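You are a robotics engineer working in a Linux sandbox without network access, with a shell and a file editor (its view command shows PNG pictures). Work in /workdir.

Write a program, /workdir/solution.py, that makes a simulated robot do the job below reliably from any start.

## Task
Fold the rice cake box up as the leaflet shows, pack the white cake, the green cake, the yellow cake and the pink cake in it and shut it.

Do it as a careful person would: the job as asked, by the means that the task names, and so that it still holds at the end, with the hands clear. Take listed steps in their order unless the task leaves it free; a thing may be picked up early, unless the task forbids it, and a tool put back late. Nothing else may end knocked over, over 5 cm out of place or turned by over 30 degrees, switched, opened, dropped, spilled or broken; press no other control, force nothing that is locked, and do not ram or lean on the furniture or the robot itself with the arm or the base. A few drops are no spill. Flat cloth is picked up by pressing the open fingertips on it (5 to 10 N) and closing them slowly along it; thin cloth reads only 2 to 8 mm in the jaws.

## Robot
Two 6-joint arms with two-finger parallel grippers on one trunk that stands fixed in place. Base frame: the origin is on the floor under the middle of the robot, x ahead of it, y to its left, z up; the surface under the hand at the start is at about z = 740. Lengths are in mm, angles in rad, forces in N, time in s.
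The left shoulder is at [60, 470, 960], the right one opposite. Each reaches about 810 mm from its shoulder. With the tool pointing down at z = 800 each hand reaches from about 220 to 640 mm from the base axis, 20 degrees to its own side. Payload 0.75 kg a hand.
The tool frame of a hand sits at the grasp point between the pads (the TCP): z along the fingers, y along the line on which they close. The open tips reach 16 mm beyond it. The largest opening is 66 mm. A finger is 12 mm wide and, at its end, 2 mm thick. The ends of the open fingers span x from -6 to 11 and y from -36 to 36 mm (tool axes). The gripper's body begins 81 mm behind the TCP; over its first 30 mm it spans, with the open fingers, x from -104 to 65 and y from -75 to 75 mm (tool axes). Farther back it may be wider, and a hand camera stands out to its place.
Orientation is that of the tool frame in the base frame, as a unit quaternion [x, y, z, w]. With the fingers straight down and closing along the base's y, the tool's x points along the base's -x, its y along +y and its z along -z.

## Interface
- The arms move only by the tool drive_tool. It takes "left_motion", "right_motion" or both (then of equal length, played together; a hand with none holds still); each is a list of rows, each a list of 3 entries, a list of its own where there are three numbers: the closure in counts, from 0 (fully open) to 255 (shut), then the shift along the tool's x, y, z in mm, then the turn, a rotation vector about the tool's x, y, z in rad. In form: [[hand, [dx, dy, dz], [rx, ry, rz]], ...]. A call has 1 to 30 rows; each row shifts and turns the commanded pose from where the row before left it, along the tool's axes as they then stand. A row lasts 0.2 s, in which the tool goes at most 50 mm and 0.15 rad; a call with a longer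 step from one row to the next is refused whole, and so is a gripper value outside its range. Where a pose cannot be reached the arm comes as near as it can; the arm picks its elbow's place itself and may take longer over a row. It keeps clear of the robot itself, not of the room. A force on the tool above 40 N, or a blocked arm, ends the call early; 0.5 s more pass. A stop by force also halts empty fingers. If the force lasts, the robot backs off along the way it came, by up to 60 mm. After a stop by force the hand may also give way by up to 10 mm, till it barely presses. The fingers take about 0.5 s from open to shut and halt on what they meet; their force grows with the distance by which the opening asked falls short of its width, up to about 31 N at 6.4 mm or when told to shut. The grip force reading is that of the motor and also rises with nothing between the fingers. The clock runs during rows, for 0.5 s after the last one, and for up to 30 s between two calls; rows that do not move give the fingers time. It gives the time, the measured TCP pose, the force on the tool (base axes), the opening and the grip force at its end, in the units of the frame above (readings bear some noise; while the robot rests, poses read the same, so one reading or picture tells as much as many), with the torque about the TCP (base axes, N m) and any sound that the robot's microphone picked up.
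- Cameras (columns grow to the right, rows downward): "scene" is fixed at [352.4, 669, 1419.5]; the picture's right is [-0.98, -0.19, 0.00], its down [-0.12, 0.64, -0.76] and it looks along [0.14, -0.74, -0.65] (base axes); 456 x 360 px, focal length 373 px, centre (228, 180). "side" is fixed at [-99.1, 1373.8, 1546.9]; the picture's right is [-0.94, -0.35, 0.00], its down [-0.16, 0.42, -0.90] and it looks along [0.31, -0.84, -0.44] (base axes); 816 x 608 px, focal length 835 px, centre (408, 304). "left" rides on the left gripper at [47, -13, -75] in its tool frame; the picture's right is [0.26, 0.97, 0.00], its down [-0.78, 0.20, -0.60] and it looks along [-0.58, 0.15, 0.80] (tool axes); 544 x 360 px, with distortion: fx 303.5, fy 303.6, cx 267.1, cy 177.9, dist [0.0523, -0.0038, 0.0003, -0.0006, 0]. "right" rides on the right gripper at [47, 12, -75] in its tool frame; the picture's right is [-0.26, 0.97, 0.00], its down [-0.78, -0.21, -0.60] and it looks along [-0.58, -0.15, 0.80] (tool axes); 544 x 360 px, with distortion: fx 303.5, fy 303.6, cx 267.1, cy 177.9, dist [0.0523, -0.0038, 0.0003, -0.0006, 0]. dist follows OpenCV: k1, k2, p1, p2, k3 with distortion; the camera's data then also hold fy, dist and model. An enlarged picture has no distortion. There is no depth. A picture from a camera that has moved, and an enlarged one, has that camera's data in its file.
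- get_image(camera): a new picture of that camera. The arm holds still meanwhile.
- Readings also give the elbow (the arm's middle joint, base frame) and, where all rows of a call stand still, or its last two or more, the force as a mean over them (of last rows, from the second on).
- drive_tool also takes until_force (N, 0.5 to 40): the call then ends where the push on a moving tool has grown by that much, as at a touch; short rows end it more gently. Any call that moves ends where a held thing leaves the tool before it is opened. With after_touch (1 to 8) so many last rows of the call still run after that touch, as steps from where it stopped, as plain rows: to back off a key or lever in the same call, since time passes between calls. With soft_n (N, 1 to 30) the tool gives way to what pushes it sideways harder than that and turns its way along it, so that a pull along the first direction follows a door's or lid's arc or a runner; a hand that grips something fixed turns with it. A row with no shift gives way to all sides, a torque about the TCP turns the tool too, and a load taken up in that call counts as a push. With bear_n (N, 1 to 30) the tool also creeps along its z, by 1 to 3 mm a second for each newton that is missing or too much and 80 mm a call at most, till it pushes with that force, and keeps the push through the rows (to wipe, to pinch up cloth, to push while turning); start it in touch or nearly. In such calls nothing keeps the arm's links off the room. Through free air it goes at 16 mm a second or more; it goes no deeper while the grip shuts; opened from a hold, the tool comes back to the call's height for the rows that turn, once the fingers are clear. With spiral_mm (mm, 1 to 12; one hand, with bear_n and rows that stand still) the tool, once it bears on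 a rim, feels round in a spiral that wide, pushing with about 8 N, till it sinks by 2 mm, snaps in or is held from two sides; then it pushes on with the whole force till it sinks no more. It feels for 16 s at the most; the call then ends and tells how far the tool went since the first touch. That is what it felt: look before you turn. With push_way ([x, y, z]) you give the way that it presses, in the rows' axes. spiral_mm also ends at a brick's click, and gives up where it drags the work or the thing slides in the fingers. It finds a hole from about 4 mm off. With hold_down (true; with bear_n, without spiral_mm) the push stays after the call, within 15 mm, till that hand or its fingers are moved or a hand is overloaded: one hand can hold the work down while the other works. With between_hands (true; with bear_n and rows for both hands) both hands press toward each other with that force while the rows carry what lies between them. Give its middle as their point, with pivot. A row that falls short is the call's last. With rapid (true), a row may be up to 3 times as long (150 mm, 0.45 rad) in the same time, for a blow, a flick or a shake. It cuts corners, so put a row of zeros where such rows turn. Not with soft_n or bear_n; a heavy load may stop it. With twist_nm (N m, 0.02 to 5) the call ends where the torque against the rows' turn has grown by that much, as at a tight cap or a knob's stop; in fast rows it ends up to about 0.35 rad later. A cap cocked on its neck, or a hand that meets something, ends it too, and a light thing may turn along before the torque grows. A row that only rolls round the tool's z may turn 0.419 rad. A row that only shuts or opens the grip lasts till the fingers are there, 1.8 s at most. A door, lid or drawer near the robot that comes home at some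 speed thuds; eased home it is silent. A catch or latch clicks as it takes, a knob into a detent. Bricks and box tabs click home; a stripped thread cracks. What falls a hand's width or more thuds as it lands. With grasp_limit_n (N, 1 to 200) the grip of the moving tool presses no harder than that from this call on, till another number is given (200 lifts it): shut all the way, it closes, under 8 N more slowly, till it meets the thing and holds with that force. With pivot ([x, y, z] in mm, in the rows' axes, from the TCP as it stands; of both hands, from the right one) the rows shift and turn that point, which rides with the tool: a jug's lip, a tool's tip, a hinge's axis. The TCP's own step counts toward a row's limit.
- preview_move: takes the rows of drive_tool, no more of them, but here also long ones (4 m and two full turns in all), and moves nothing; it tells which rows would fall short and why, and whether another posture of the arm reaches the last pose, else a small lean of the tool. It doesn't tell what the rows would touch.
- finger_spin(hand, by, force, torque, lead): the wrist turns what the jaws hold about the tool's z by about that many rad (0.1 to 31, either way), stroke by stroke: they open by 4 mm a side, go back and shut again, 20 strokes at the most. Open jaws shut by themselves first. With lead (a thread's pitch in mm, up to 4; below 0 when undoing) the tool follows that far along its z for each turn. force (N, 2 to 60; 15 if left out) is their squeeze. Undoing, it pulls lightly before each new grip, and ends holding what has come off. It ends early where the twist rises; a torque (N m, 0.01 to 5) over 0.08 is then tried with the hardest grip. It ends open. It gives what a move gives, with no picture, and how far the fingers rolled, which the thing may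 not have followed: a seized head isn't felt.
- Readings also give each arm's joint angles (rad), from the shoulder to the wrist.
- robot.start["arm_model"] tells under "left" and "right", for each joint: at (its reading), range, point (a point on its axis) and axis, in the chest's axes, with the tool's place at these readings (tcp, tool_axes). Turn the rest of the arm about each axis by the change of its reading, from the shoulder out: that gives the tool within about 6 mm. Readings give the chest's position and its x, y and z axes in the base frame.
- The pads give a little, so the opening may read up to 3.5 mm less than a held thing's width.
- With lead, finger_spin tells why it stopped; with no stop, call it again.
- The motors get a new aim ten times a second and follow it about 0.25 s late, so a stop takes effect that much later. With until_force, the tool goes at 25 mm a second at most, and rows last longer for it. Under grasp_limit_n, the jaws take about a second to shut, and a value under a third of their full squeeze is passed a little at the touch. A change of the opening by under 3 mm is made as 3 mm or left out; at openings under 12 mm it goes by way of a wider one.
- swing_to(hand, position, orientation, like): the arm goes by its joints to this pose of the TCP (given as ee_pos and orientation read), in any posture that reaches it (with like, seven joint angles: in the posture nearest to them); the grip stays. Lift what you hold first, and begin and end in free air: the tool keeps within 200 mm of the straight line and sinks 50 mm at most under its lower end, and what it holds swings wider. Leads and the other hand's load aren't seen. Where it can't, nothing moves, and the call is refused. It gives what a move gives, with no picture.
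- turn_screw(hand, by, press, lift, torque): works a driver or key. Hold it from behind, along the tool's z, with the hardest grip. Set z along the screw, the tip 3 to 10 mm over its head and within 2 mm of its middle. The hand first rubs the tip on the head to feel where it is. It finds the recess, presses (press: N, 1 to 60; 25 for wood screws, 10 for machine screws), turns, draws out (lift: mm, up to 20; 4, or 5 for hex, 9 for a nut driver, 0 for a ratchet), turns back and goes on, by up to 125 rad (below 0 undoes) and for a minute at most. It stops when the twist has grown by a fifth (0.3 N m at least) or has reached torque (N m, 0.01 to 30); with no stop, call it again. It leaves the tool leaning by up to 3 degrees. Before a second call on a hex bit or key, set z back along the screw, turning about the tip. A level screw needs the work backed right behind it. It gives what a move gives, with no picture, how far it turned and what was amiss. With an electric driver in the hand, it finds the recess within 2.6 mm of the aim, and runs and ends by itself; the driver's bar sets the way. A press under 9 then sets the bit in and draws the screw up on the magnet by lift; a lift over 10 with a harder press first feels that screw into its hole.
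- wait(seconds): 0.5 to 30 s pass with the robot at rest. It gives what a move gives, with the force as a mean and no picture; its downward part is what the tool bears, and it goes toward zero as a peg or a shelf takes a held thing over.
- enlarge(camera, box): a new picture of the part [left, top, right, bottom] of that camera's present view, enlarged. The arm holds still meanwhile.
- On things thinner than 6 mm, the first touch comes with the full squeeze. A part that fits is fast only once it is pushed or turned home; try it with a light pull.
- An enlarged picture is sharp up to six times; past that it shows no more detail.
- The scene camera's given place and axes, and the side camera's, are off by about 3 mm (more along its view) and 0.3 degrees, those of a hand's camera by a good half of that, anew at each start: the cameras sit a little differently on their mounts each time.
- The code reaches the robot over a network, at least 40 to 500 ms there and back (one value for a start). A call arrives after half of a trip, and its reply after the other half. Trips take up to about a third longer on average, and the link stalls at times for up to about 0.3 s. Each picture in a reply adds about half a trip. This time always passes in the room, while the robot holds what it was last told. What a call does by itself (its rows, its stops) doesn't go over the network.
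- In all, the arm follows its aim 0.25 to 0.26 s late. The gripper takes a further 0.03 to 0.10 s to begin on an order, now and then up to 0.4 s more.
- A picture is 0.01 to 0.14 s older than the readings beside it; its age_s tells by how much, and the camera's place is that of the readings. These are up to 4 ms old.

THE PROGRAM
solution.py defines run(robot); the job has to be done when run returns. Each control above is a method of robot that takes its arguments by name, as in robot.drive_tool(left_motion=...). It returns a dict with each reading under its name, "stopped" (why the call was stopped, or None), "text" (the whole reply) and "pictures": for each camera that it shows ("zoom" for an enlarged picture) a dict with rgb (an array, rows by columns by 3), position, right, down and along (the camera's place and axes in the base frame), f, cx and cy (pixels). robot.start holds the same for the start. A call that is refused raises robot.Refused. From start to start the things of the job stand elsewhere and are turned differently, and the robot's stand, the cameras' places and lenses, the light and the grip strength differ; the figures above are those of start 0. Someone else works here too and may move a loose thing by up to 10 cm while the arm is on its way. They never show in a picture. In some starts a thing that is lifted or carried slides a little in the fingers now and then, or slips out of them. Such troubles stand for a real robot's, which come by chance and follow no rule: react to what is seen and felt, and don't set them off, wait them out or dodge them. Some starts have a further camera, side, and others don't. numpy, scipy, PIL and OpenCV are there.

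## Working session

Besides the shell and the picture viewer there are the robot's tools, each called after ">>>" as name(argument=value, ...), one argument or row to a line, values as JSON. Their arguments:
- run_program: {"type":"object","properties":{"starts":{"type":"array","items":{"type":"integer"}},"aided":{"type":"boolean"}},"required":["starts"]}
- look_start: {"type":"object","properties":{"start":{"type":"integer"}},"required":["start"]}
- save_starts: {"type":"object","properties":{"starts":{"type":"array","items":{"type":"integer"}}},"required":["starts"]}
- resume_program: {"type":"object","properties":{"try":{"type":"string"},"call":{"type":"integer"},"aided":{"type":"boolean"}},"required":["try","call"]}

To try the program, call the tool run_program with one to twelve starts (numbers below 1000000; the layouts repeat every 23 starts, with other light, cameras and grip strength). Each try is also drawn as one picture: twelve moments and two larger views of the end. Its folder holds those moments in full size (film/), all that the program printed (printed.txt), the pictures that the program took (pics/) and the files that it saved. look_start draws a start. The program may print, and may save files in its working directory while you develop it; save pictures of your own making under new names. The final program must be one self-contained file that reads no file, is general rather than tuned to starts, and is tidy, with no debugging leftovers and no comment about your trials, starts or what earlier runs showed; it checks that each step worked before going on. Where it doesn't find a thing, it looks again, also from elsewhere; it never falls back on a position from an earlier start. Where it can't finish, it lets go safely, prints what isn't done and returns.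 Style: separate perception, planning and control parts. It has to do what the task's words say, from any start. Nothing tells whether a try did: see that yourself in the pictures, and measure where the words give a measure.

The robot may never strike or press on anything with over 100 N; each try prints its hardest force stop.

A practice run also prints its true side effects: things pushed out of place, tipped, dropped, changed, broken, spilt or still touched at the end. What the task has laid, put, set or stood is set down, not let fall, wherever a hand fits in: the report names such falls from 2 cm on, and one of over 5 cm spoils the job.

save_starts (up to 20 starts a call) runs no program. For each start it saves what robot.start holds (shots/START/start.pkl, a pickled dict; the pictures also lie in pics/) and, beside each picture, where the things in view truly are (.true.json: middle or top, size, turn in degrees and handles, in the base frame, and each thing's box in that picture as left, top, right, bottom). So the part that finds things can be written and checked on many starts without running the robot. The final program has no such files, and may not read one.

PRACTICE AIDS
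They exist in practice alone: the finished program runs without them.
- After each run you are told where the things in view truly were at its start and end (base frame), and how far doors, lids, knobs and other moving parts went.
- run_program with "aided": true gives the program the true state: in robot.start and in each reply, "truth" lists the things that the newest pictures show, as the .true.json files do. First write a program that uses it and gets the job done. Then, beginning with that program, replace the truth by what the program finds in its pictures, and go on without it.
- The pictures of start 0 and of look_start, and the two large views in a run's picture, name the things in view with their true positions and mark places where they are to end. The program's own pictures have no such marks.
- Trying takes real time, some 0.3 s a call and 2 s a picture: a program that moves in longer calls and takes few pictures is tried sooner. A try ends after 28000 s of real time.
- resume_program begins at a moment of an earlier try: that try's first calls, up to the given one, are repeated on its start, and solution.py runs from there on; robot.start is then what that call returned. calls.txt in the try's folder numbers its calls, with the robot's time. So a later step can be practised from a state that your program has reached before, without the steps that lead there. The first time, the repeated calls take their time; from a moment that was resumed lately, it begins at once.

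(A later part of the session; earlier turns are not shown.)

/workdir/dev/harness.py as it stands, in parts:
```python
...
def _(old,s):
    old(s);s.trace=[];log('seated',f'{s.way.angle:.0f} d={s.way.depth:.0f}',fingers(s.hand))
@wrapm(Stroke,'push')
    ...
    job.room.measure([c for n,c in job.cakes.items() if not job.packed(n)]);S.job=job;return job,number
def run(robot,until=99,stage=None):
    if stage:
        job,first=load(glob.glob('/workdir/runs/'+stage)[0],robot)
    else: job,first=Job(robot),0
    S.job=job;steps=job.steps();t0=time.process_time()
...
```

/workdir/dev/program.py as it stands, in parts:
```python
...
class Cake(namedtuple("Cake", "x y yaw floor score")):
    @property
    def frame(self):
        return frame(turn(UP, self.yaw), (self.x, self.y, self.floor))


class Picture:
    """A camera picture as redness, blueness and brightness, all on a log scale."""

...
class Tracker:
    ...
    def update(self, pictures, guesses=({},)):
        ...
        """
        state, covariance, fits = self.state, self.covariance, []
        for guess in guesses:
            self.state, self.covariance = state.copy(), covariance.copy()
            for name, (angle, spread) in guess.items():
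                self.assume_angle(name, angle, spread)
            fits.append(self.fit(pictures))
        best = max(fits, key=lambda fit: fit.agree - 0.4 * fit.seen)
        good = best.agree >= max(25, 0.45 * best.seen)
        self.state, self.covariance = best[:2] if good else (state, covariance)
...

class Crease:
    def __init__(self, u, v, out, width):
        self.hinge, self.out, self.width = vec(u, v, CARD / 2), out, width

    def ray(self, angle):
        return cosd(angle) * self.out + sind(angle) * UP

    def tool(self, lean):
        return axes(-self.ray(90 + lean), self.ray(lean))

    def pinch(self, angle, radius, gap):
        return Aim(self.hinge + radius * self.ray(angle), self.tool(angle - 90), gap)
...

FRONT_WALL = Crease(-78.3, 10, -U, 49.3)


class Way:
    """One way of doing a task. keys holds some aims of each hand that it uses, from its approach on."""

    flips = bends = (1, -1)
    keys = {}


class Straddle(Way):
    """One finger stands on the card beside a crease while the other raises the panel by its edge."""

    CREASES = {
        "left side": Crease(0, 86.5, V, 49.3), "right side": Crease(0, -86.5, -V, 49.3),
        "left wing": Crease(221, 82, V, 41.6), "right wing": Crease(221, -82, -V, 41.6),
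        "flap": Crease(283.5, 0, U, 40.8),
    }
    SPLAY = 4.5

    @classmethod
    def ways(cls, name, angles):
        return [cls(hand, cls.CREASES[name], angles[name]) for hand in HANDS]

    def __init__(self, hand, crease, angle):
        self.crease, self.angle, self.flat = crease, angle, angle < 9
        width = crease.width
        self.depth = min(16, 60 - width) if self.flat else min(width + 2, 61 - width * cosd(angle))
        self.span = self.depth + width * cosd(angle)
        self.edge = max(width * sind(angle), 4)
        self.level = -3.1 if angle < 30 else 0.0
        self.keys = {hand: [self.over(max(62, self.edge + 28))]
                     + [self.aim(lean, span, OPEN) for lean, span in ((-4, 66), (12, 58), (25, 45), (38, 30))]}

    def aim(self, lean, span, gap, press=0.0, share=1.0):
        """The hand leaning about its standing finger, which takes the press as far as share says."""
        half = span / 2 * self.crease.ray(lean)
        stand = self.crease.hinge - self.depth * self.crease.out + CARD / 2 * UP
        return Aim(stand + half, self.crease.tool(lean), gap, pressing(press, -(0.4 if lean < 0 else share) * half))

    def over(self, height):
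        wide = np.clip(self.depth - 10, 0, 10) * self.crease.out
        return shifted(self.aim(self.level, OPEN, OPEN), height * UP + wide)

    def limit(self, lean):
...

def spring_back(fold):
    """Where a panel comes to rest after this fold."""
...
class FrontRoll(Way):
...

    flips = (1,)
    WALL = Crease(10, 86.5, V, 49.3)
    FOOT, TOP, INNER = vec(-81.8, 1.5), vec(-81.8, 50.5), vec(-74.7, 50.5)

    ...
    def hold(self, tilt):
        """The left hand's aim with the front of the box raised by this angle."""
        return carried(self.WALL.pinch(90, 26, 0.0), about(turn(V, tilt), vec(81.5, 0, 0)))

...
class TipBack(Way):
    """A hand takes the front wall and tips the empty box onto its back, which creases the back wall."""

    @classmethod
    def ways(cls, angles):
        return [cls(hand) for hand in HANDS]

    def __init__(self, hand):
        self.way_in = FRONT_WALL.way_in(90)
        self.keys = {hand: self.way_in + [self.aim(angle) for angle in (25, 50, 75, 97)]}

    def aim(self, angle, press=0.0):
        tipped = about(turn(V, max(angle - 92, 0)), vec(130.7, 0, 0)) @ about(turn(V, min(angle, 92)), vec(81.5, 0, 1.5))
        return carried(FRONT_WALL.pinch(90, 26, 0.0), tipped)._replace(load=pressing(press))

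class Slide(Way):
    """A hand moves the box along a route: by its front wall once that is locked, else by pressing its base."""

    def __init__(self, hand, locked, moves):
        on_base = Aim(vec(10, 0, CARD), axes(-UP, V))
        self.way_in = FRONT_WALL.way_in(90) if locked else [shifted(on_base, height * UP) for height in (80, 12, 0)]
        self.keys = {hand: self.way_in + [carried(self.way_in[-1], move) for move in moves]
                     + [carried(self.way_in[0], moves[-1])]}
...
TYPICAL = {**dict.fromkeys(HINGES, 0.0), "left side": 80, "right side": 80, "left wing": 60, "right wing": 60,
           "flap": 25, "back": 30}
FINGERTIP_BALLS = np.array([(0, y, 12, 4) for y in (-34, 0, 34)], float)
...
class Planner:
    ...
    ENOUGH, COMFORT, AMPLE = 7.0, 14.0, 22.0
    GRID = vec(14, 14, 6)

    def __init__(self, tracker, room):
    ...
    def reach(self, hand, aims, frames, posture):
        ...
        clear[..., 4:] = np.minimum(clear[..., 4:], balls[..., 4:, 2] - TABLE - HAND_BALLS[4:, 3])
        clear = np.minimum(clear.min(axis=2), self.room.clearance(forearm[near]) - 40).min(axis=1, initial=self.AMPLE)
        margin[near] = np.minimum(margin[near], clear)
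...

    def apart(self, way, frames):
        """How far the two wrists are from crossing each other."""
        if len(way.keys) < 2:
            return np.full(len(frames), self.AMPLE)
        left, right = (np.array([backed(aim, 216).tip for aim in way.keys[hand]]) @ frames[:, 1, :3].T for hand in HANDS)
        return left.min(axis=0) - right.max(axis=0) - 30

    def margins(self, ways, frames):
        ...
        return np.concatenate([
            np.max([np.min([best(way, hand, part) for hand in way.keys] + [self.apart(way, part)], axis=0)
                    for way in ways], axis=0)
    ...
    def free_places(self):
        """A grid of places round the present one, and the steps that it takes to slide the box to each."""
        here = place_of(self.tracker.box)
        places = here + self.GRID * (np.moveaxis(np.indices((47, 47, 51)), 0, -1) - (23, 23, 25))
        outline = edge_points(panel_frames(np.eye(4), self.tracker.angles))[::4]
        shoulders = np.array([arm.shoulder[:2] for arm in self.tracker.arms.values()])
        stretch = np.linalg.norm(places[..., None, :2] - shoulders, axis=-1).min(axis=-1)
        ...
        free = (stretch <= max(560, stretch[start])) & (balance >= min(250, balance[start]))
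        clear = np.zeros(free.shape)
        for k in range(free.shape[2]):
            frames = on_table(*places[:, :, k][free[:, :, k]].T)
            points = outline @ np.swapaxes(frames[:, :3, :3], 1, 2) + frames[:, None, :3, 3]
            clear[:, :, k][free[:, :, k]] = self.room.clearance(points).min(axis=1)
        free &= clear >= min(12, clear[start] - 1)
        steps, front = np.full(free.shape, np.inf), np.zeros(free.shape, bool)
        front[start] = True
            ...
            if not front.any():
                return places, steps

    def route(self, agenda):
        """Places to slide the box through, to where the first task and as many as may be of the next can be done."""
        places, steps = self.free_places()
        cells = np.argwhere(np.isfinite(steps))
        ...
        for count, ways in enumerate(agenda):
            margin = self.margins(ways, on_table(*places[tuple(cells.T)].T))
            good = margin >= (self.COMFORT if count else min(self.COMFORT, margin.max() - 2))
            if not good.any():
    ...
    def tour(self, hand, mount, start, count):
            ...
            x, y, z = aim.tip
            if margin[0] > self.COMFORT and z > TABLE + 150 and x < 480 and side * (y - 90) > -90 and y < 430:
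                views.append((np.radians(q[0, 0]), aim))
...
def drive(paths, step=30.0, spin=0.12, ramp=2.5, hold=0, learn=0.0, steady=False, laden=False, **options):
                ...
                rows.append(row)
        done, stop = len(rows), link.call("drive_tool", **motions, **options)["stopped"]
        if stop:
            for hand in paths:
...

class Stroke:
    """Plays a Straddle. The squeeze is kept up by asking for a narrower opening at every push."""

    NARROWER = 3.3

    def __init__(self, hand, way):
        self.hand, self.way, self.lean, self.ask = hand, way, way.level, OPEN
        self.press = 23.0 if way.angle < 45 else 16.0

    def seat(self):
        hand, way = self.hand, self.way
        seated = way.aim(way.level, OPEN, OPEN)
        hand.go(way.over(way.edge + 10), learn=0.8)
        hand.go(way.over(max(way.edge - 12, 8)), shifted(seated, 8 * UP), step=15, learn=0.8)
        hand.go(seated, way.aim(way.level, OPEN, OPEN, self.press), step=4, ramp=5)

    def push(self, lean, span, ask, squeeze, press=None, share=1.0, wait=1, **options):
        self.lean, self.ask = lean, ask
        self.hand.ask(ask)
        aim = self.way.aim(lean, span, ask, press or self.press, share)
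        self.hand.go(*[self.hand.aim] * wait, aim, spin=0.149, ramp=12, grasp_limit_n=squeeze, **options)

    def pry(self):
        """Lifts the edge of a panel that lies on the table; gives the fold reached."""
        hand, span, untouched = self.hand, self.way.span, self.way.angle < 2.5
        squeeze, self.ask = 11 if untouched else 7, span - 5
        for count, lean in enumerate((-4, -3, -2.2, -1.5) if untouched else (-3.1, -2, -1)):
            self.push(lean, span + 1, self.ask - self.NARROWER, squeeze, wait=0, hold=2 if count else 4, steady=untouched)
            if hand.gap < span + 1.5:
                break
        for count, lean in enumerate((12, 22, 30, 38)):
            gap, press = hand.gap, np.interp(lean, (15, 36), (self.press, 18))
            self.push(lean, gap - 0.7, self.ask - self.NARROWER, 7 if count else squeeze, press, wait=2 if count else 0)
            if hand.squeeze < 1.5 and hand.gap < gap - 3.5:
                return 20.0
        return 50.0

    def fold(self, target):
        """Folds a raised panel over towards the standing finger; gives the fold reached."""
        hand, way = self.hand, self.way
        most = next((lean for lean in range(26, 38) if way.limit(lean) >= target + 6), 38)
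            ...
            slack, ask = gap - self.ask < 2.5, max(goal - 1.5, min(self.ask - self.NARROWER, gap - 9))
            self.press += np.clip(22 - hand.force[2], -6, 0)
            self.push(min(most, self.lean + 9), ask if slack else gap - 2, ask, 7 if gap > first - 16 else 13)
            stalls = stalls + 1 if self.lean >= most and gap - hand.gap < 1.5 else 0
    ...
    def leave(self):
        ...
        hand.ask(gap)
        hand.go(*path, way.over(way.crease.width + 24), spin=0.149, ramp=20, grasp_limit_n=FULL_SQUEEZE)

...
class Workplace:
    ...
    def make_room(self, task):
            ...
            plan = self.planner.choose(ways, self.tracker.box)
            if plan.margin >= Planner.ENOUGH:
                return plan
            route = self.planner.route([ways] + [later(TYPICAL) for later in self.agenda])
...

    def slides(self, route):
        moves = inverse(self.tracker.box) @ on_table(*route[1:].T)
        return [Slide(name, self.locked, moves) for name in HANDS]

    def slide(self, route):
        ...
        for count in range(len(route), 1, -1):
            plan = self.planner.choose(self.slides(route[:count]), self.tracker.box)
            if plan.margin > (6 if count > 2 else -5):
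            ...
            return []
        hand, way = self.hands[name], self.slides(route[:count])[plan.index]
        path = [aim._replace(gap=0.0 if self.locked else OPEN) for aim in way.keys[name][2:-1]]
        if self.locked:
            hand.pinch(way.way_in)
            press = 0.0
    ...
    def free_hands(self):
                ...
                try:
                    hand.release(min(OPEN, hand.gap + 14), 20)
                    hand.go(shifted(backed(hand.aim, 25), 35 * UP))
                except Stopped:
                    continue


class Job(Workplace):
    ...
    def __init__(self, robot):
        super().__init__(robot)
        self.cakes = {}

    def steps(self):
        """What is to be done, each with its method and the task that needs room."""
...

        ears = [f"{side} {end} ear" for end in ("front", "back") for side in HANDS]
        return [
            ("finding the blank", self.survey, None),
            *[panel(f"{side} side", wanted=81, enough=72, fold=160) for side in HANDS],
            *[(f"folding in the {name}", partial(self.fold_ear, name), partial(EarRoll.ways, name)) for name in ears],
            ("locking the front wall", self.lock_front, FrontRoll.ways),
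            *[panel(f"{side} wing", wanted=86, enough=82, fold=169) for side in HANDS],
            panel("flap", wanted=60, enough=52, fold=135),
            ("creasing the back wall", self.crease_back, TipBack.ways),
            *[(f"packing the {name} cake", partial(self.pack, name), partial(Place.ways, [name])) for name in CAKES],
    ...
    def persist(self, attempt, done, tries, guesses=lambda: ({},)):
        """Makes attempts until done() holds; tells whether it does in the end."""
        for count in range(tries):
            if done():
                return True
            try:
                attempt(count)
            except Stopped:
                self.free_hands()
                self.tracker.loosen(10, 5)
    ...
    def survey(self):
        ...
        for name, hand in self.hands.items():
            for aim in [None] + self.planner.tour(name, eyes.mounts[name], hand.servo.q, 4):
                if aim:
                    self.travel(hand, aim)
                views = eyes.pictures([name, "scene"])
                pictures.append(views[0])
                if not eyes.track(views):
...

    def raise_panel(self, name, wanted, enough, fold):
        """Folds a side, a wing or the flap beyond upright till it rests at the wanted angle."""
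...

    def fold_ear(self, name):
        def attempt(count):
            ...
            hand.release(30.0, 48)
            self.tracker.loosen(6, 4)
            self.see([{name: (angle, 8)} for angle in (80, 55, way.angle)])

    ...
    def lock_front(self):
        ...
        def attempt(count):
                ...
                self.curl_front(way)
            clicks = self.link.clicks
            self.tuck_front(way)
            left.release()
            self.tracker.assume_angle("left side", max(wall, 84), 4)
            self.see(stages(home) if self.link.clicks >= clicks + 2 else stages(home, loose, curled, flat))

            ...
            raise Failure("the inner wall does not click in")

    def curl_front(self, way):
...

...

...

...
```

```bash
cd /workdir; cut -c1-260 runs/054_start7/log.txt | head -40; grep -n -i "out of reach" -r runs/054_start7/calls.txt | cut -c1-600 | head -3; sed -n '1,12p' runs/054_start7/calls.txt | cut -c1-200; grep VAR runs/068_start0/log.txt | tail -2 | cut -c1-400
```

```text
0 ===== 0 finding the blank t=0 cpu=0
0 look SCSI 468/575 [329 157 19.9]
4 look lSC 394/506 [327 156 20.1] err[0.0 8.0 0.0]
5   >> left hand out of reach, approached as far as the arm can: row 24 (row 24: the arm would meet the robot's body; short by 5.0 mm and 0.087 rad)
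6   >> left hand out of reach, approached as far as the arm can: row 1 (row 1: the arm would meet the robot's body; short by 5.0 mm and 0.07 rad)
7   >> left hand out of reach, approached as far as the arm can: row 1 (row 1: the arm would meet the robot's body; short by 12.0 mm and 0.087 rad)
9 look lSC 252/306 [325 156 20.2] err[-2.0 8.0 0.0]
10   >> left hand out of reach, approached as far as the arm can: row 1 (row 1: the arm would meet the robot's body; short by 37.0 mm and 0.157 rad)
12 look lSC 250/305 [325 156 20.2] err[-2.0 8.0 0.0]
13   >> left hand out of reach, approached as far as the arm can: row 1 (row 1: the arm would meet the robot's body; short by 29.0 mm and 0.017 rad)
16 look lSC 234/281 [325 156 20.2] err[-2.0 8.0 0.0]
19 look lSC 279/342 [325 156 20.2] err[-2.0 8.0 0.0]
22 look rSC 432/559 [324 155 20.2] err[-3.0 7.0 0.0]
26 look rSC 315/414 [323 155 20.2] err[-4.0 7.0 0.0]
30 look rSC 285/394 [323 154 20.2] err[-4.0 6.0 0.0]
34 look rSC 372/524 [323 154 20.2] err[-4.0 6.0 0.0]
38 look rSC 363/443 [323 154 20.2] err[-4.0 6.0 0.0]
39 cake yellow 12 450 413 -102 y63 f12 s0.81 err -3 7 0 y5 t0
39 cake green 12 450 457 -232 y69 f12 s0.85 err -2 6 0 y-1 t0
46 cake white 2 200 373 -191 y63 f12 s0.76 err 0 5 0 y1 t0
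46 cake green 2 200 460 -232 y69 f12 s0.77 err 1 6 0 y-1 t0
46 cake yellow 2 200 416 -103 y57 f12 s0.90 err 0 6 0 y-1 t0
46 cake pink 2 200 504 -144 y69 f12 s0.88 err 2 8 0 y3 t0
46 ===== 1 raising the left side t=125 cpu=10
46 reach Straddle m=22 l+1+1
48   >> left hand out of reach, approached as far as the arm can: row 10 (row 10: the arm would meet the robot's body; short by 7.0 mm and 0.07 rad)
50 look lr 192/228 [323 153 20.1] err[-4.0 5.0 0.0]
51   >> left hand out of reach, approached as far as the arm can: row 1 (row 1: the arm would meet the robot's body; short by 38.0 mm and 0.157 rad)
52   >> left hand out of reach, approached as far as the arm can: row 1 (row 1: the arm would meet the robot's body; short by 28.0 mm and 0.017 rad)
53   >> left hand out of reach, approached as far as the arm can: row 1 (row 1: the arm would meet the robot's body; short by 14.0 mm and 0.035 rad)
53 seated -0 d=11 A/B [-14.2 370 132] [-25.4 431 153] gap 65.9 F [4.7 -1.0 -2.0] q [-17, 2, 136, -1, 84, 27]
55   >> left hand out of reach, approached as far as the arm can: row 2 (row 2: the arm would meet the robot's body; short by 8.0 mm and 0.087 rad)
58   >> left hand out of reach, approached as far as the arm can: row 3 (row 3: the arm would meet the robot's body; short by 7.0 mm and 0.105 rad)
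58 pry 50 -4:51/0/-1 12:48/0/0 22:45/0/0 30:42/0/1 38:39/0/1
61 look lr 190/236,190/236 [323 153 20.1] err[-4.0 5.0 0.0]
61 reach Straddle m=22 l+1+1
64 look lr 192/263 [323 153 20.1] err[-4.0 5.0 0.0]
67 seated 0 d=11 A/B [-5.0 379 134] [-25.3 440 146] gap 64.8 F [2.8 -0.1 1.1] q [-28, 0, 137, 2, 82, 18]
69 pry 20 -4:53/0/0 12:49/0/-1
72 look lr 191/267,191/267 [323 153 20.2] err[-4.0 5.0 0.0]
1 7.7 s drive_tool
2 14.0 s drive_tool
3 14.3 s get_image
4 14.6 s enlarge
5 20.6 s drive_tool
6 21.5 s drive_tool
7 22.4 s drive_tool
8 22.6 s get_image
9 22.9 s enlarge
10 24.2 s drive_tool
11 24.4 s get_image
12 24.8 s enlarge
352 VAR left 1 {} A/B [83 -105 2.6] [140 -106 0.1] gap 57.1 0:g57/6/F13=4.4 3:g57/6/F12=7.3 6:g57/6/F12=10.0 9:g56/5/F11=12.6 12:g56/5/F11=15.2 15:g56/5/F12=18.0 18:g56/5/F11=20.7 22:g55/6/F11=24.3 26:g55/5/F14=28.3 30:g54/4/F12=31.9
380 VAR left 1 {} A/B [80 -107 3.0] [140 -108 0.3] gap 59.7 0:g58/6/F17=14.9 3:g58/6/F15=18.3 6:g57/4/F12=21.5 9:g56/8/F11=24.7 12:g56/7/F12=27.4 15:g56/6/F11=30.3 18:g56/6/F12=33.2 22:g55/4/F12=37.4 26:g54/6/F12=41.1
```

```bash
cd /workdir; cp -r src src_ctx9; python3 - <<'EOF'
import re
def sub(path, old, new, count=1):
    s=open(path).read(); assert s.count(old)>=1, (path, old[:60]); assert count!=1 or s.count(old)==1,(path,old[:60],s.count(old))
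    open(path,'w').write(s.replace(old,new))
p2,p3,p4,p5=[f'src/{n}.py' for n in('p2_perception','p3_planning','p4_control','p5_job')]

# ---------------- perception
sub(p2,'''        state, covariance, fits = self.state, self.covariance, []
        for guess in guesses:
            self.state, self.covariance = state.copy(), covariance.copy()
            for name, (angle, spread) in guess.items():
                self.assume_angle(name, angle, spread)
            fits.append(self.fit(pictures))
        best = max(fits, key=lambda fit: fit.agree - 0.4 * fit.seen)
        good''','''        state, covariance = self.state, self.covariance

        def fitted(guess, moved=None):
            self.state, self.covariance = state.copy(), covariance.copy()
            if moved:
                self.assume_place((*moved.state[:2], np.degrees(moved.state[5])), 3, 1.5)
            for name, (angle, spread) in guess.items():
                self.assume_angle(name, angle, spread)
            return self.fit(pictures)

        def merit(fit):
            return fit.agree - 0.4 * fit.seen

        best = max(map(fitted, guesses), key=merit)
        if np.linalg.norm((best.state - state)[[0, 1, 5]] * (1, 1, 150)) > 9:
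            best = max(best, *(fitted(guess, best) for guess in guesses), key=merit)
        good''')

# ---------------- planning
sub(p3,'''class Crease:
    def __init__(self, u, v, out, width):
        self.hinge, self.out, self.width = vec(u, v, CARD / 2), out, width
''','''class Crease:
    """A spot on a panel's crease, the way from there to the panel's edge, and how far that is."""

    def __init__(self, panel, u, v, out, width):
        self.panel, self.hinge, self.out, self.width = panel, vec(u, v, CARD / 2), out, width

    def lift(self, angles):
        """How far the spot has risen with the panels that bear it."""
        parent = panel_frames(np.eye(4), angles)[NAMES.index(PANELS[self.panel].parent)]
        return max(0.0, apply(parent, self.hinge)[2] - CARD / 2)
''')
sub(p3,'''FRONT_WALL = Crease(-78.3, 10, -U, 49.3)


class Way:
    """One way of doing a task. keys holds some aims of each hand that it uses, from its approach on."""

    flips = bends = (1, -1)
    keys = {}
''','''def creases():
    spots = {"front": Crease("front", -78.3, 10, -U, 49.3), "flap": Crease("flap", 283.5, 0, U, 40.8)}
    for sign, word in ((1, "left"), (-1, "right")):
        side, ear, wing = word + " side", word + " back ear", word + " wing"
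        spots[side] = Crease(side, 5, sign * 86.5, sign * V, 49.3)
        spots[ear] = Crease(ear, 78.2, sign * 108, U, 56.3)
        spots[ear + "'s root"] = Crease(side, 94, sign * 86.5, sign * V, 47.5)
        spots[wing] = Crease(wing, 221, sign * 82, sign * V, 41.6)
    return spots


CREASES = creases()


class Way:
    """One way of doing a task. keys holds some aims of each hand that it uses, from its approach on.

    It suits the box's headings within these bounds, and its work no nearer to the shoulder than this.
    """

    flips = bends = (1, -1)
    headings, nearest = (-np.inf, np.inf), 0.0
    keys = {}
''')
s=open(p3).read()
a=s.index('class Straddle(Way):'); b=s.index('    def aim(self, lean, span, gap, press=0.0, share=1.0):')
s=s[:a]+'''class Straddle(Way):
    """One finger stands on the card beside a crease while the other raises the panel by its edge.

    A fingertip barely holds on an edge that lies on the table. That will do for an ear, whose raised
    edge then gives a hold on its side. The panels of a floating lid are hooked from below instead.
    """

    SPLAY, HOOK = 4.5, 14.0
    nearest = 300.0

    @classmethod
    def ways(cls, spot, angles):
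        crease = CREASES[spot]
        return [cls(hand, crease, angles[crease.panel], crease.lift(angles)) for hand in HANDS]

    def __init__(self, hand, crease, angle, lift):
        self.crease, self.angle, self.lift, width = crease, angle, lift, crease.width
        self.hooked = angle < 12 and lift > 5 and PANELS[crease.panel].parent == "lid"
        self.flat = angle < 9 and not self.hooked
        angle = self.HOOK if self.hooked else angle
        self.depth = min(16, 60 - width) if self.flat else min(width + 2, 61 - width * cosd(angle))
        self.span = self.depth + width * cosd(angle)
        self.edge = max(width * sind(angle), 4)
        self.level = -3.1 if angle < 30 else 0.0
        self.wide = np.clip(self.depth - 10, 0, 10) * crease.out
        stages = ((-self.HOOK if self.hooked else -4, 66), (12, 58), (25, 45), (38, 30))
        self.keys = {hand: [self.over(lift + max(62, self.edge + 28))] + [self.aim(*stage, OPEN) for stage in stages]}

'''+s[b:]
open(p3,'w').write(s)
sub(p3,'''        wide = np.clip(self.depth - 10, 0, 10) * self.crease.out
        return shifted(self.aim(self.level, OPEN, OPEN), height * UP + wide)
''','''        return shifted(self.aim(self.level, OPEN, OPEN), height * UP + self.wide)

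    def hook(self, lean, span, height=1.0):
        """The hand leaning outward, with its outer fingertip this high above the table."""
        return shifted(self.aim(-lean, span, span), (height + span * sind(lean) - CARD) * UP)
''')
sub(p3,'''    flips = (1,)
    WALL = Crease(10, 86.5, V, 49.3)
''','''    flips, headings = (1,), (15, 50)
    WALL = CREASES["left side"]
''')
s=open(p3).read().replace('FRONT_WALL.way_in(90)\n        self.keys = {hand: self.way_in + [self.aim(angle)','self.WALL.way_in(90)\n        self.keys = {hand: self.way_in + [self.aim(angle)').replace('carried(FRONT_WALL.pinch','carried(self.WALL.pinch')
open(p3,'w').write(s)
sub(p3,'''which creases the back wall."""

''','''which creases the back wall."""

    WALL = CREASES["front"]

''')
sub(p3,'''    """A hand moves the box along a route: by its front wall once that is locked, else by pressing its base."""

    def __init__(self, hand, locked, moves):
        on_base = Aim(vec(10, 0, CARD), axes(-UP, V))
        self.way_in = FRONT_WALL.way_in(90) if locked else [shifted(on_base, height * UP) for height in (80, 12, 0)]
''','''    """A hand moves the box along a route: by a wall, or else by pressing the base, which does not turn it."""

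    @staticmethod
    def walls(angles):
        if front_is_up(angles):
            return ["front"]
        return [wall for wall in ("left side", "right side") if angles[wall] >= 70]

    @classmethod
    def ways(cls, moves, angles):
        return [cls(hand, wall, angles, moves) for hand in HANDS for wall in cls.walls(angles) or [None]]

    def __init__(self, hand, wall, angles, moves):
        self.wall, on_base = wall, Aim(vec(10, 0, CARD), axes(-UP, V))
        self.way_in = CREASES[wall].way_in(angles[wall]) if wall else [shifted(on_base, z * UP) for z in (80, 12, 0)]
''')
sub(p3,'''def spring_back(fold):''','''def front_is_up(angles):
    """Whether the inner wall stands upright inside the front wall."""
    return angles["front"] > 80 and angles["front"] + angles["top"] + angles["inner"] > 255


def spring_back(fold):''')
sub(p3,'''    flips = (1,)
    PITCH = 50.0
''','''    flips, headings = (1,), (45, 75)
    PITCH = 50.0
''')
sub(p3,'''"flap": 25, "back": 30}''','''"flap": 25, "back": 8}''')
sub(p3,'''        clear = np.minimum(clear.min(axis=2), self.room''','''        clear = np.minimum(clear, np.linalg.norm(balls[..., :2] - arm.shoulder[:2], axis=-1) - 135)
        clear = np.minimum(clear.min(axis=2), self.room''')
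sub(p3,'''    def apart(self, way, frames):
        """How far the two wrists are from crossing each other."""
        if len(way.keys) < 2:
            return np.full(len(frames), self.AMPLE)
        left, right = (np.array([backed(aim, 216).tip for aim in way.keys[hand]]) @ frames[:, 1, :3].T for hand in HANDS)
        return left.min(axis=0) - right.max(axis=0) - 30
''','''    def suits(self, way, frames):
        """The margin to the way's own bounds, and to the two wrists crossing each other."""
        heading = np.degrees(np.arctan2(frames[:, 1, 0], frames[:, 0, 0]))
        spare = [2 * (heading - way.headings[0]), 2 * (way.headings[1] - heading)]
        for hand, aims in way.keys.items():
            work = frames[:, :2, :3] @ aims[1].tip + frames[:, :2, 3]
            spare.append((np.linalg.norm(work - self.tracker.arms[hand].shoulder[:2], axis=1) - way.nearest) / 2)
        if len(way.keys) == 2:
            left, right = ([backed(aim, 216).tip for aim in way.keys[hand]] @ frames[:, 1, :3].T for hand in HANDS)
            spare.append(left.min(axis=0) - right.max(axis=0) - 37)
        return np.min(spare, axis=0) + self.ENOUGH

    def leeway(self, frames):
        """The margin of the box itself, as it is now folded, to the things round it."""
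        outline = edge_points(panel_frames(np.eye(4), self.tracker.angles))[::4]
        points = outline @ np.swapaxes(frames[:, :3, :3], 1, 2) + frames[:, None, :3, 3]
        return self.room.clearance(points).min(axis=1) - 8
''')
s=open(p3).read().replace('self.apart(','self.suits(');open(p3,'w').write(s)
sub(p3,'''        outline = edge_points(panel_frames(np.eye(4), self.tracker.angles))[::4]
        shoulders''','''        shoulders''')
sub(p3,'''        clear = np.zeros(free.shape)
        for k in range(free.shape[2]):
            frames = on_table(*places[:, :, k][free[:, :, k]].T)
            points = outline @ np.swapaxes(frames[:, :3, :3], 1, 2) + frames[:, None, :3, 3]
            clear[:, :, k][free[:, :, k]] = self.room.clearance(points).min(axis=1)
        free &= clear >= min(12, clear[start] - 1)
''','''        low, high = self.HEADINGS if Slide.walls(self.tracker.angles) else (here[2], here[2])
        free &= (places[..., 2] >= min(low, here[2])) & (places[..., 2] <= max(high, here[2]))
        leeway = np.zeros(free.shape)
        for k in range(free.shape[2]):
            leeway[:, :, k][free[:, :, k]] = self.leeway(on_table(*places[:, :, k][free[:, :, k]].T))
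        free &= leeway >= min(4, leeway[start] - 1)
''')
sub(p3,'''                return places, steps
''','''                return places, steps, leeway
''')
sub(p3,'''        """A grid of places round the present one, and the steps that it takes to slide the box to each."""''',
'''        """A grid of places round the present one, the steps that it takes to slide the box to each, and its leeway."""''')
sub(p3,'''        places, steps = self.free_places()''','''        places, steps, leeway = self.free_places()''')
sub(p3,'''            margin = self.margins(ways, on_table(*places[tuple(cells.T)].T))
''','''            margin = np.minimum(self.margins(ways, on_table(*places[tuple(cells.T)].T)), leeway[tuple(cells.T)])
''')
sub(p3,'''    GRID = vec(14, 14, 6)
''','''    GRID, HEADINGS = vec(14, 14, 6), (-30, 85)
''')
sub(p3,'''z > TABLE + 150 and x < 480''','''z > TABLE + 150 and 260 < x < 480''')

# ---------------- control
sub(p4,'''        done, stop = len(rows), link.call("drive_tool", **motions, **options)["stopped"]
        if stop:''','''        reply = link.call("drive_tool", **motions, **options)
        done, stop = len(rows), reply["stopped"] or ("out of reach" if "out of reach" in reply["text"] else None)
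        if stop:''')
s=open(p4).read()
a=s.index('class Stroke:'); b=s.index('    def fold(self, target):')
s=s[:a]+'''class Stroke:
    """Plays a Straddle. The squeeze is kept up by asking for a narrower opening at every push."""

    NARROWER = 3.3

    def __init__(self, hand, way, ease):
        self.hand, self.way, self.lean, self.ask = hand, way, way.level, OPEN
        self.press = max(12.0, (23.0 if way.angle < 45 else 16.0) - ease)

    def seat(self):
        hand, way = self.hand, self.way
        if way.hooked:
            span = way.span - 1
            hand.go(shifted(way.hook(way.HOOK, OPEN, way.lift + 10), way.wide), learn=0.8)
            hand.go(shifted(way.hook(way.HOOK, OPEN, 5), way.wide), step=12, learn=0.8)
            hand.go(shifted(way.hook(way.HOOK, OPEN), way.wide / 2), way.hook(way.HOOK, span), step=4, hold=1)
            down = [way.hook(lean, span) for lean in (10, 6)]
        else:
            span, down = OPEN, []
            hand.go(way.over(way.lift + way.edge + 10), learn=0.8)
            hand.go(way.over(max(way.edge - 12, 8)), shifted(way.aim(way.level, span, span), 8 * UP), step=15, learn=0.8)
        hand.go(*down, way.aim(way.level, span, span), way.aim(way.level, span, span, self.press), step=4, ramp=5)

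    def push(self, lean, span, ask, squeeze, press=None, share=1.0, wait=1, **options):
        self.lean, self.ask = lean, ask
        self.hand.ask(ask)
        aim = self.way.aim(lean, span, ask, press or self.press, share)
        self.hand.go(*[self.hand.aim] * wait, aim, spin=0.149, ramp=12, grasp_limit_n=squeeze, **options)

    def ease_off(self, most):
        self.press += np.clip(most - self.hand.force[2], -6, 0)

    def pry(self):
        """Lifts the edge of a panel that lies on the table; gives the fold reached."""
        hand, span = self.hand, self.way.span
        self.ask = span - 5
        for count, lean in enumerate((-4, -3, -2.2, -1.5)):
            self.push(lean, span + 1, self.ask - self.NARROWER, 7, wait=0, hold=2 if count else 4, steady=True)
            if hand.gap < span + 1.5:
                break
        for count, lean in enumerate((12, 22, 30, 38)):
            self.ease_off(27)
            gap, press = hand.gap, min(self.press, np.interp(lean, (15, 36), (23, 18)))
            self.push(lean, gap - 0.7, self.ask - self.NARROWER, 7, press, wait=2 if count else 0)
            if hand.squeeze < 1.5 and hand.gap < gap - 3.5:
                return lean + 4.0
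        return 50.0

'''+s[b:]
open(p4,'w').write(s)
sub(p4,'''            self.press += np.clip(22 - hand.force[2], -6, 0)
''','''            self.ease_off(22)
''')
sub(p4,'''way.over(way.crease.width + 24)''','''way.over(way.lift + way.crease.width + 24)''')

# ---------------- job
sub(p5,'''    @property
    def locked(self):
        """Whether the inner wall stands upright inside the front wall."""
        angles = self.angles
        return angles["front"] > 80 and angles["front"] + angles["top"] + angles["inner"] > 255

''','')
sub(p5,'''            if plan.margin >= Planner.ENOUGH:
''','''            if min(plan.margin, *self.planner.leeway(self.tracker.box[None])) >= Planner.ENOUGH:
''')
sub(p5,'''    def slides(self, route):
        moves = inverse(self.tracker.box) @ on_table(*route[1:].T)
        return [Slide(name, self.locked, moves) for name in HANDS]
''','''    def moves(self, route):
        return inverse(self.tracker.box) @ on_table(*route[1:].T)
''')
sub(p5,'''self.planner.choose(self.slides(route[:count]), self.tracker.box)''','''self.planner.choose(Slide.ways(self.moves(route[:count]), self.angles), self.tracker.box)''')
sub(p5,'''        hand, way = self.hands[name], self.slides(route[:count])[plan.index]
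        path = [aim._replace(gap=0.0 if self.locked else OPEN) for aim in way.keys[name][2:-1]]
        if self.locked:
''','''        hand, way = self.hands[name], Slide(name, plan.way.wall, self.angles, self.moves(route[:count]))
        path = [aim._replace(gap=0.0 if way.wall else OPEN) for aim in way.keys[name][2:-1]]
        if way.wall:
''')
sub(p5,'''        self.cakes = {}

    def steps''','''        self.cakes, self.stops = {}, 0

    def steps''')
sub(p5,'''        ears = [f"{side} {end} ear" for end in ("front", "back") for side in HANDS]
        return [
            ("finding the blank", self.survey, None),
            *[panel(f"{side} side", wanted=81, enough=72, fold=160) for side in HANDS],
''','''        def start(spot, enough):
            return f"prying up the {spot}", partial(self.start_panel, spot, enough), partial(Straddle.ways, spot)

        ears = [f"{side} {end} ear" for end in ("front", "back") for side in HANDS]
        return [
            ("finding the blank", self.survey, None),
            *[step for side in HANDS for step in (start(f"{side} back ear", 12), start(f"{side} back ear's root", 6),
                                                  panel(f"{side} side", wanted=81, enough=72, fold=160))],
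''')
sub(p5,'''            *[panel(f"{side} wing", wanted=86''','''            ("lifting the lid off the table", partial(self.crease_back, 60, 5), TipBack.ways),
            *[panel(f"{side} wing", wanted=86''')
sub(p5,'''("creasing the back wall", self.crease_back, TipBack.ways)''','''("creasing the back wall", partial(self.crease_back, 97, 20), TipBack.ways)''')
sub(p5,'''        for count in range(tries):
            if done():
                return True
            try:
                attempt(count)
            except Stopped:
''','''        self.stops = 0
        for count in range(tries):
            if done():
                return True
            try:
                attempt(count)
            except Stopped:
                self.stops += 1
''')
s=open(p5).read()
a=s.index('    def raise_panel('); b=s.index('    def fold_ear(')
s=s[:a]+'''    def rests(self, name, *rests):
        """Guesses at a panel's angle; a side that has been folded far may have bent its ears."""
        ears = {ear: (min(self.angles[ear], 0), 14) for ear in HINGES if PANELS[ear].parent == name}
        return [{name: (rest, 7), **(ears if rest > 60 else {})} for rest in rests]

    def stroke(self, spot, fold=0.0):
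        """Pries the panel up at this spot if it lies on the table, else folds it as far as that."""
        way = self.approach(partial(Straddle.ways, spot)).way
        stroke = Stroke(self.hands[next(iter(way.keys))], way, 4.0 * self.stops)
        stroke.seat()
        rest = max(way.angle, spring_back(stroke.fold(fold) if fold and not way.flat else stroke.pry()))
        stroke.leave()
        self.tracker.loosen(8, 3)
        halfway = [(rest + way.angle) / 2] if rest > way.angle + 25 else []
        self.see(self.rests(way.crease.panel, rest, *halfway, way.angle))

    def start_panel(self, spot, enough):
        name = CREASES[spot].panel
        self.persist(lambda count: self.stroke(spot), lambda: self.angles[name] >= enough, 4,
                     lambda: self.rests(name, self.angles[name], 20))

    def raise_panel(self, name, wanted, enough, fold):
        """Folds a side, a wing or the flap beyond upright till it rests at the wanted angle."""
        def attempt(count):
            self.stroke(name, fold)

        def guesses():
            return self.rests(name, self.angles[name], 25, 50, 75)

        self.persist(attempt, lambda: self.angles[name] >= enough, 9, guesses)
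        self.persist(attempt, lambda: not enough <= self.angles[name] < wanted, 2, guesses)
        if self.angles[name] < enough:
            raise Failure(f"the {name} does not stay up")

'''+s[b:]
open(p5,'w').write(s)
sub(p5,'''            self.tracker.loosen(6, 4)
            self.see([{name: (angle, 8)}''','''            self.tracker.loosen(15, 8)
            self.see([{name: (angle, 8)}''')
sub(p5,'''            clicks = self.link.clicks
            self.tuck_front(way)
            left.release()
            self.tracker.assume_angle("left side", max(wall, 84), 4)
            self.see(stages(home) if self.link.clicks >= clicks + 2 else stages(home, loose, curled, flat))

        if not self.persist(attempt, lambda: self.locked, 4, lambda: stages(loose, curled, flat, home)):
            raise Failure("the inner wall does not click in")
''','''            self.tuck_front(way)
            left.release()
            self.tracker.assume_angle("left side", max(wall, 84), 4)
            self.park(*HANDS)
            self.see(guesses())

        def guesses():
            return stages(home) if self.link.clicks >= clicks + 2 else stages(home, loose, curled, flat)

        clicks = self.link.clicks
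        self.persist(attempt, lambda: self.link.clicks >= clicks + 2 and front_is_up(self.angles), 5, guesses)
        if not front_is_up(self.angles):
            raise Failure("the inner wall does not click in")
        for name in HINGES:
            if name.endswith(("side", "front ear")):
                self.tracker.assume_angle(name, 89.5, 1)
''')
sub(p5,'''    def crease_back(self):
        def guesses():
            return [{"back": (back, 7), "lid": (2, 3)} for back in (30, 10, 48)]

        def attempt(count):
            way = self.approach(TipBack.ways).way
            hand = self.hands[next(iter(way.keys))]
            hand.pinch(way.way_in)
            hand.go(*[way.aim(angle, 4) for angle in np.linspace(0, 97, 15)[1:]], hold=2)
            hand.go(*[way.aim(angle, angle / 25) for angle in np.linspace(97, 0, 13)[1:]], spin=0.149, hold=1)
''','''    def crease_back(self, tip, enough):
        """Tips the box back by this angle or more, till the back wall rests at an angle that is enough."""
        def guesses():
            return [{"back": (back, 6), "lid": (1, 3)} for back in (1.5 * enough, 0.5 * enough, 2.4 * enough)]

        def attempt(count):
            way = self.approach(TipBack.ways).way
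            hand, angles = self.hands[next(iter(way.keys))], np.linspace(0, min(tip + 8 * count, 97), 15)
            hand.pinch(way.way_in)
            hand.go(*[way.aim(angle, 4) for angle in angles[1:]], hold=2)
            hand.go(*[way.aim(angle, angle / 25) for angle in angles[-2::-1]], spin=0.149, hold=1)
''')
sub(p5,'''lambda: self.angles["back"] >= 20, 3, guesses)''','''lambda: self.angles["back"] >= enough, 4, guesses)''')
sub(p5,'''            for aim in [None] + self.planner.tour(name, eyes.mounts[name], hand.servo.q, 4):
                if aim:
                    self.travel(hand, aim)
''','''            for aim in [None] + self.planner.tour(name, eyes.mounts[name], hand.servo.q, 4):
                if aim:
                    with suppress(Stopped):
                        self.travel(hand, aim)
''')
sub(p5,'''                try:
                    hand.release(min(OPEN, hand.gap + 14), 20)
                    hand.go(shifted(backed(hand.aim, 25), 35 * UP))
                except Stopped:
                    continue
''','''                with suppress(Stopped):
                    hand.release(min(OPEN, hand.gap + 14), 20)
                    hand.go(shifted(backed(hand.aim, 25), 35 * UP))
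''')
sub('src/p1_model.py','from functools import partial\n','from contextlib import suppress\nfrom functools import partial\n')
EOF
dev/build.sh; cd dev; sed -i "s/log('seated',f'{s.way.angle:.0f} d={s.way.depth:.0f}'/log('seated',f'{s.way.angle:.0f} d={s.way.depth:.0f} lift={s.way.lift:.0f}'+' HOOK'*bool(s.way.hooked)/" harness.py; time python3 dryrun.py 0 7 10 2>&1 | tail -5; grep -E "###|route|FAIL|jump|^0 t |reach Slide" ../t/dry/log.txt | cut -c1-150
```

```text
2 ##### 0 [316 106 -23.0]
39 route [316 106 -23.0] -> [386 232 13.0] 10 0s
39 reach Slide m=22 l+1+1
96 route [393 234 13.8] -> [379 150 32] 7 0s
96 reach Slide m=22 l+1+1
216 route [385 146 32] -> [385 48 80] 9 0s
216 reach Slide m=22 l-1+1
313 route [387 44 80] -> [373 58 56] 5 0s
313 reach Slide m=22 r-1+1
2 ##### 7 [328 156 20.0]
28 route [328 156 20.0] -> [370 212 2.0] 5 1s
28 reach Slide m=22 l+1+1
94 route [379 210 2.3] -> [379 140 32] 6 0s
94 reach Slide m=22 l+1+1
214 route [385 136 32] -> [343 136 62] 6 0s
214 reach Slide m=22 l-1+1
231 route [346 131 63] -> [346 187 39] 5 0s
231 reach Slide m=22 l-1+1
245 route [351 185 39] -> [337 241 45] 5 1s
245 reach Slide m=22 l-1+1
265 route [341 241 46] -> [313 115 82] 10 1s
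265 reach Slide m=22 l-1+1
335 route [315 109 82] -> [343 123 70] 3 0s
335 reach Slide m=22 l-1+1
3 ##### 10 [406 294 25.1]
86 route [406 294 25.1] -> [392 168 25.1] 10 1s
86 reach Slide m=22 l+1+1
94 route [399 164 25.2] -> [399 164 19.2] 2 0s
94 reach Slide m=22 l+1+1
207 route [408 163 19.6] -> [338 149 62] 8 0s
207 reach Slide m=22 l-1+1
224 route [341 144 62] -> [369 186 44] 4 1s
224 reach Slide m=22 l-1+1
238 route [374 184 44] -> [332 226 44] 4 0s
238 reach Slide m=22 l-1+1
258 route [334 223 45] -> [320 125 69] 8 0s
258 reach Slide m=22 l-1+1
303 FAIL the yellow cake is out of reach
real	0m26.265s
user	0m25.671s
sys	0m0.360s
```

```bash
cd /workdir/dev; python3 - <<'EOF'
s=open('harness.py').read()
s=s.replace("def run(robot,until=99,stage=None):","def run(robot,until=99,stage=None,at=None):").replace("""        job,first=load(glob.glob('/workdir/runs/'+stage)[0],robot)
""","""        job,first=load(glob.glob('/workdir/runs/'+stage)[0],robot);first=at or first
""")
open('harness.py','w').write(s)
EOF
cat > /workdir/stub.sh <<'EOF'
#!/bin/bash
# usage: stub.sh "until=5, stage='...'"
cd /workdir; dev/build.sh
cat > solution.py <<EOT
import sys; sys.path.insert(0,'/workdir/dev')
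import harness
def run(robot): harness.run(robot, $1)
EOT
EOF
chmod +x /workdir/stub.sh; /workdir/stub.sh "until=16, stage='054_start10/stage08*', at=12"; ls /workdir/runs/054_start10/*.pkl; nohup python3 dryrun.py $(seq 0 22) > /tmp/dry.out 2>&1 &
```

```text
/workdir/runs/054_start10/stage01_c43_t130.8.pkl
/workdir/runs/054_start10/stage02_c110_t224.3.pkl
/workdir/runs/054_start10/stage03_c237_t403.4.pkl
/workdir/runs/054_start10/stage04_c284_t477.7.pkl
/workdir/runs/054_start10/stage05_c296_t500.7.pkl
/workdir/runs/054_start10/stage06_c308_t522.3.pkl
/workdir/runs/054_start10/stage07_c320_t543.0.pkl
/workdir/runs/054_start10/stage08_c400_t683.4.pkl
/workdir/runs/054_start10/stage09_c459_t770.6.pkl
/workdir/runs/054_start10/stage10_c562_t945.2.pkl
```

>>> resume_program(
  try="054_start10",
  call=400,
  aided=true,
)

```text
start 10: the program ran to its end; ended at 1024 s after 230 calls; force stops 2, the hardest at 40 N; side effects: none; picture: runs/069_start10/film.png
truly, at the start (base frame, mm): rice cake box middle [405.0, 295.0, 741.0], turned -65.0 degrees; white cake middle [529.0, -86.0, 767.0], turned 143.0 degrees; rice cake box inside top [406.0, 296.0, 743.0], turned -65.0 degrees; green cake middle [451.0, -31.0, 767.0], turned 151.0 degrees; yellow cake middle [474.0, -164.0, 767.0], turned 139.0 degrees; pink cake middle [396.0, -109.0, 767.0], turned 147.0 degrees; rice cake box right front ear middle [354.0, 149.0, 741.0], turned to -0.0 degrees (shut 90.0, open 0.0); cake board middle [462.0, -97.0, 746.0], turned 145.0 degrees; rice cake box right side middle [452.0, 194.0, 741.0], turned to 0.0 degrees (shut 90.0, open 0.0); rice cake box front wall middle [308.0, 250.0, 741.0], turned to -0.0 degrees (shut 90.0, open 0.0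); rice cake box wall top middle [283.0, 238.0, 741.0], turned to -0.0 degrees (shut 90.0, open 0.0); rice cake box inner wall middle [258.0, 227.0, 741.0], turned to 0.0 degrees (shut 90.0, open 0.0); rice cake box right back ear middle [548.0, 239.0, 741.0], turned to 0.0 degrees (shut 90.0, open 0.0); rice cake box back wall middle [501.0, 340.0, 741.0], turned to -0.0 degrees (shut 90.0, open 0.0); rice cake box left front ear middle [260.0, 350.0, 741.0], turned to -0.0 degrees (shut 90.0, open 0.0); rice cake box left side middle [358.0, 396.0, 741.0], turned to 0.0 degrees (shut 90.0, open 0.0)
truly, at the end (base frame, mm): rice cake box middle [340.0, 214.0, 741.0], turned -29.0 degrees; white cake middle [529.0, -86.0, 767.0], turned 143.0 degrees; rice cake box inside top [341.0, 215.0, 743.0], turned -29.0 degrees; green cake middle [451.0, -31.0, 767.0], turned 151.0 degrees; yellow cake middle [474.0, -164.0, 767.0], turned 139.0 degrees; pink cake middle [396.0, -109.0, 767.0], turned 147.0 degrees; rice cake box lid flap middle [479.0, 469.0, 778.0], turned to 62.6 degrees (shut 90.0, open 0.0); rice cake box lid middle [439.0, 395.0, 752.0], turned to 2.7 degrees (shut 90.0, open 0.0); rice cake box left lid wing middle [368.0, 436.0, 771.0], turned to 89.9 degrees (shut 90.0, open 0.0); rice cake box right lid wing middle [512.0, 357.0, 771.0], turned to 90.6 degrees (shut 90.0, open 0.0); rice cake box back wall middle [391.0, 307.0, 743.0], turned to 3.0 degrees (shut 90.0, open 0.0); rice cake box left back ear middle [328.0, 316.0, 767.0], turned to 78.3 degrees (shut 90.0, open 0.0); rice cake box right back ear middle [433.0, 258.0, 767.0], turned to 79.2 degrees (shut 90.0, open 0.0); blue shorts middle [570.0, 742.0, 777.0], its own corners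 (two of the hem, then the upper outer ends) [[559.0, 696.0, 745.0], [689.0, 705.0, 745.0], [688.0, 809.0, 750.0], [540.0, 835.0, 746.0]], the middle of its top edge [645.0, 762.0, 745.0], 18% lying open; washing basket middle [590.0, 748.0, 780.0], turned 0.0 degrees; rice cake box left side middle [264.0, 255.0, 766.0], turned to 88.7 degrees (shut 90.0, open 0.0)
truly, parts that move: rice cake box right front ear turns from 90 (shut) to 0 (open) degrees: -0 at the start, -5.7 to 153.5 on the way, 89.6 at the end; rice cake box right side turns from 90 (shut) to 0 (open) degrees: 0 at the start, 0 to 136.7 on the way, 88.7 at the end; rice cake box front wall turns from 90 (shut) to 0 (open) degrees: -0 at the start, -5.5 to 91.4 on the way, 89.5 at the end; rice cake box wall top turns from 90 (shut) to 0 (open) degrees: -0 at the start, -1.8 to 97.8 on the way, 78.8 at the end; rice cake box inner wall turns from 90 (shut) to 0 (open) degrees: 0 at the start, -1.4 to 108.7 on the way, 100.1 at the end; rice cake box right back ear turns from 90 (shut) to 0 (open) degrees: 0 at the start, -2.9 to 155.3 on the way, 79.2 at the end; rice cake box back wall turns from 90 (shut) to 0 (open) degrees: -0 at the start, -1.4 to 23.7 on the way, 3 at the end; rice cake box left front ear turns from 90 (shut) to 0 (open) degrees: -0 at the start, -24.4 to 158.5 on the way, 89.6 at the end
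END
```

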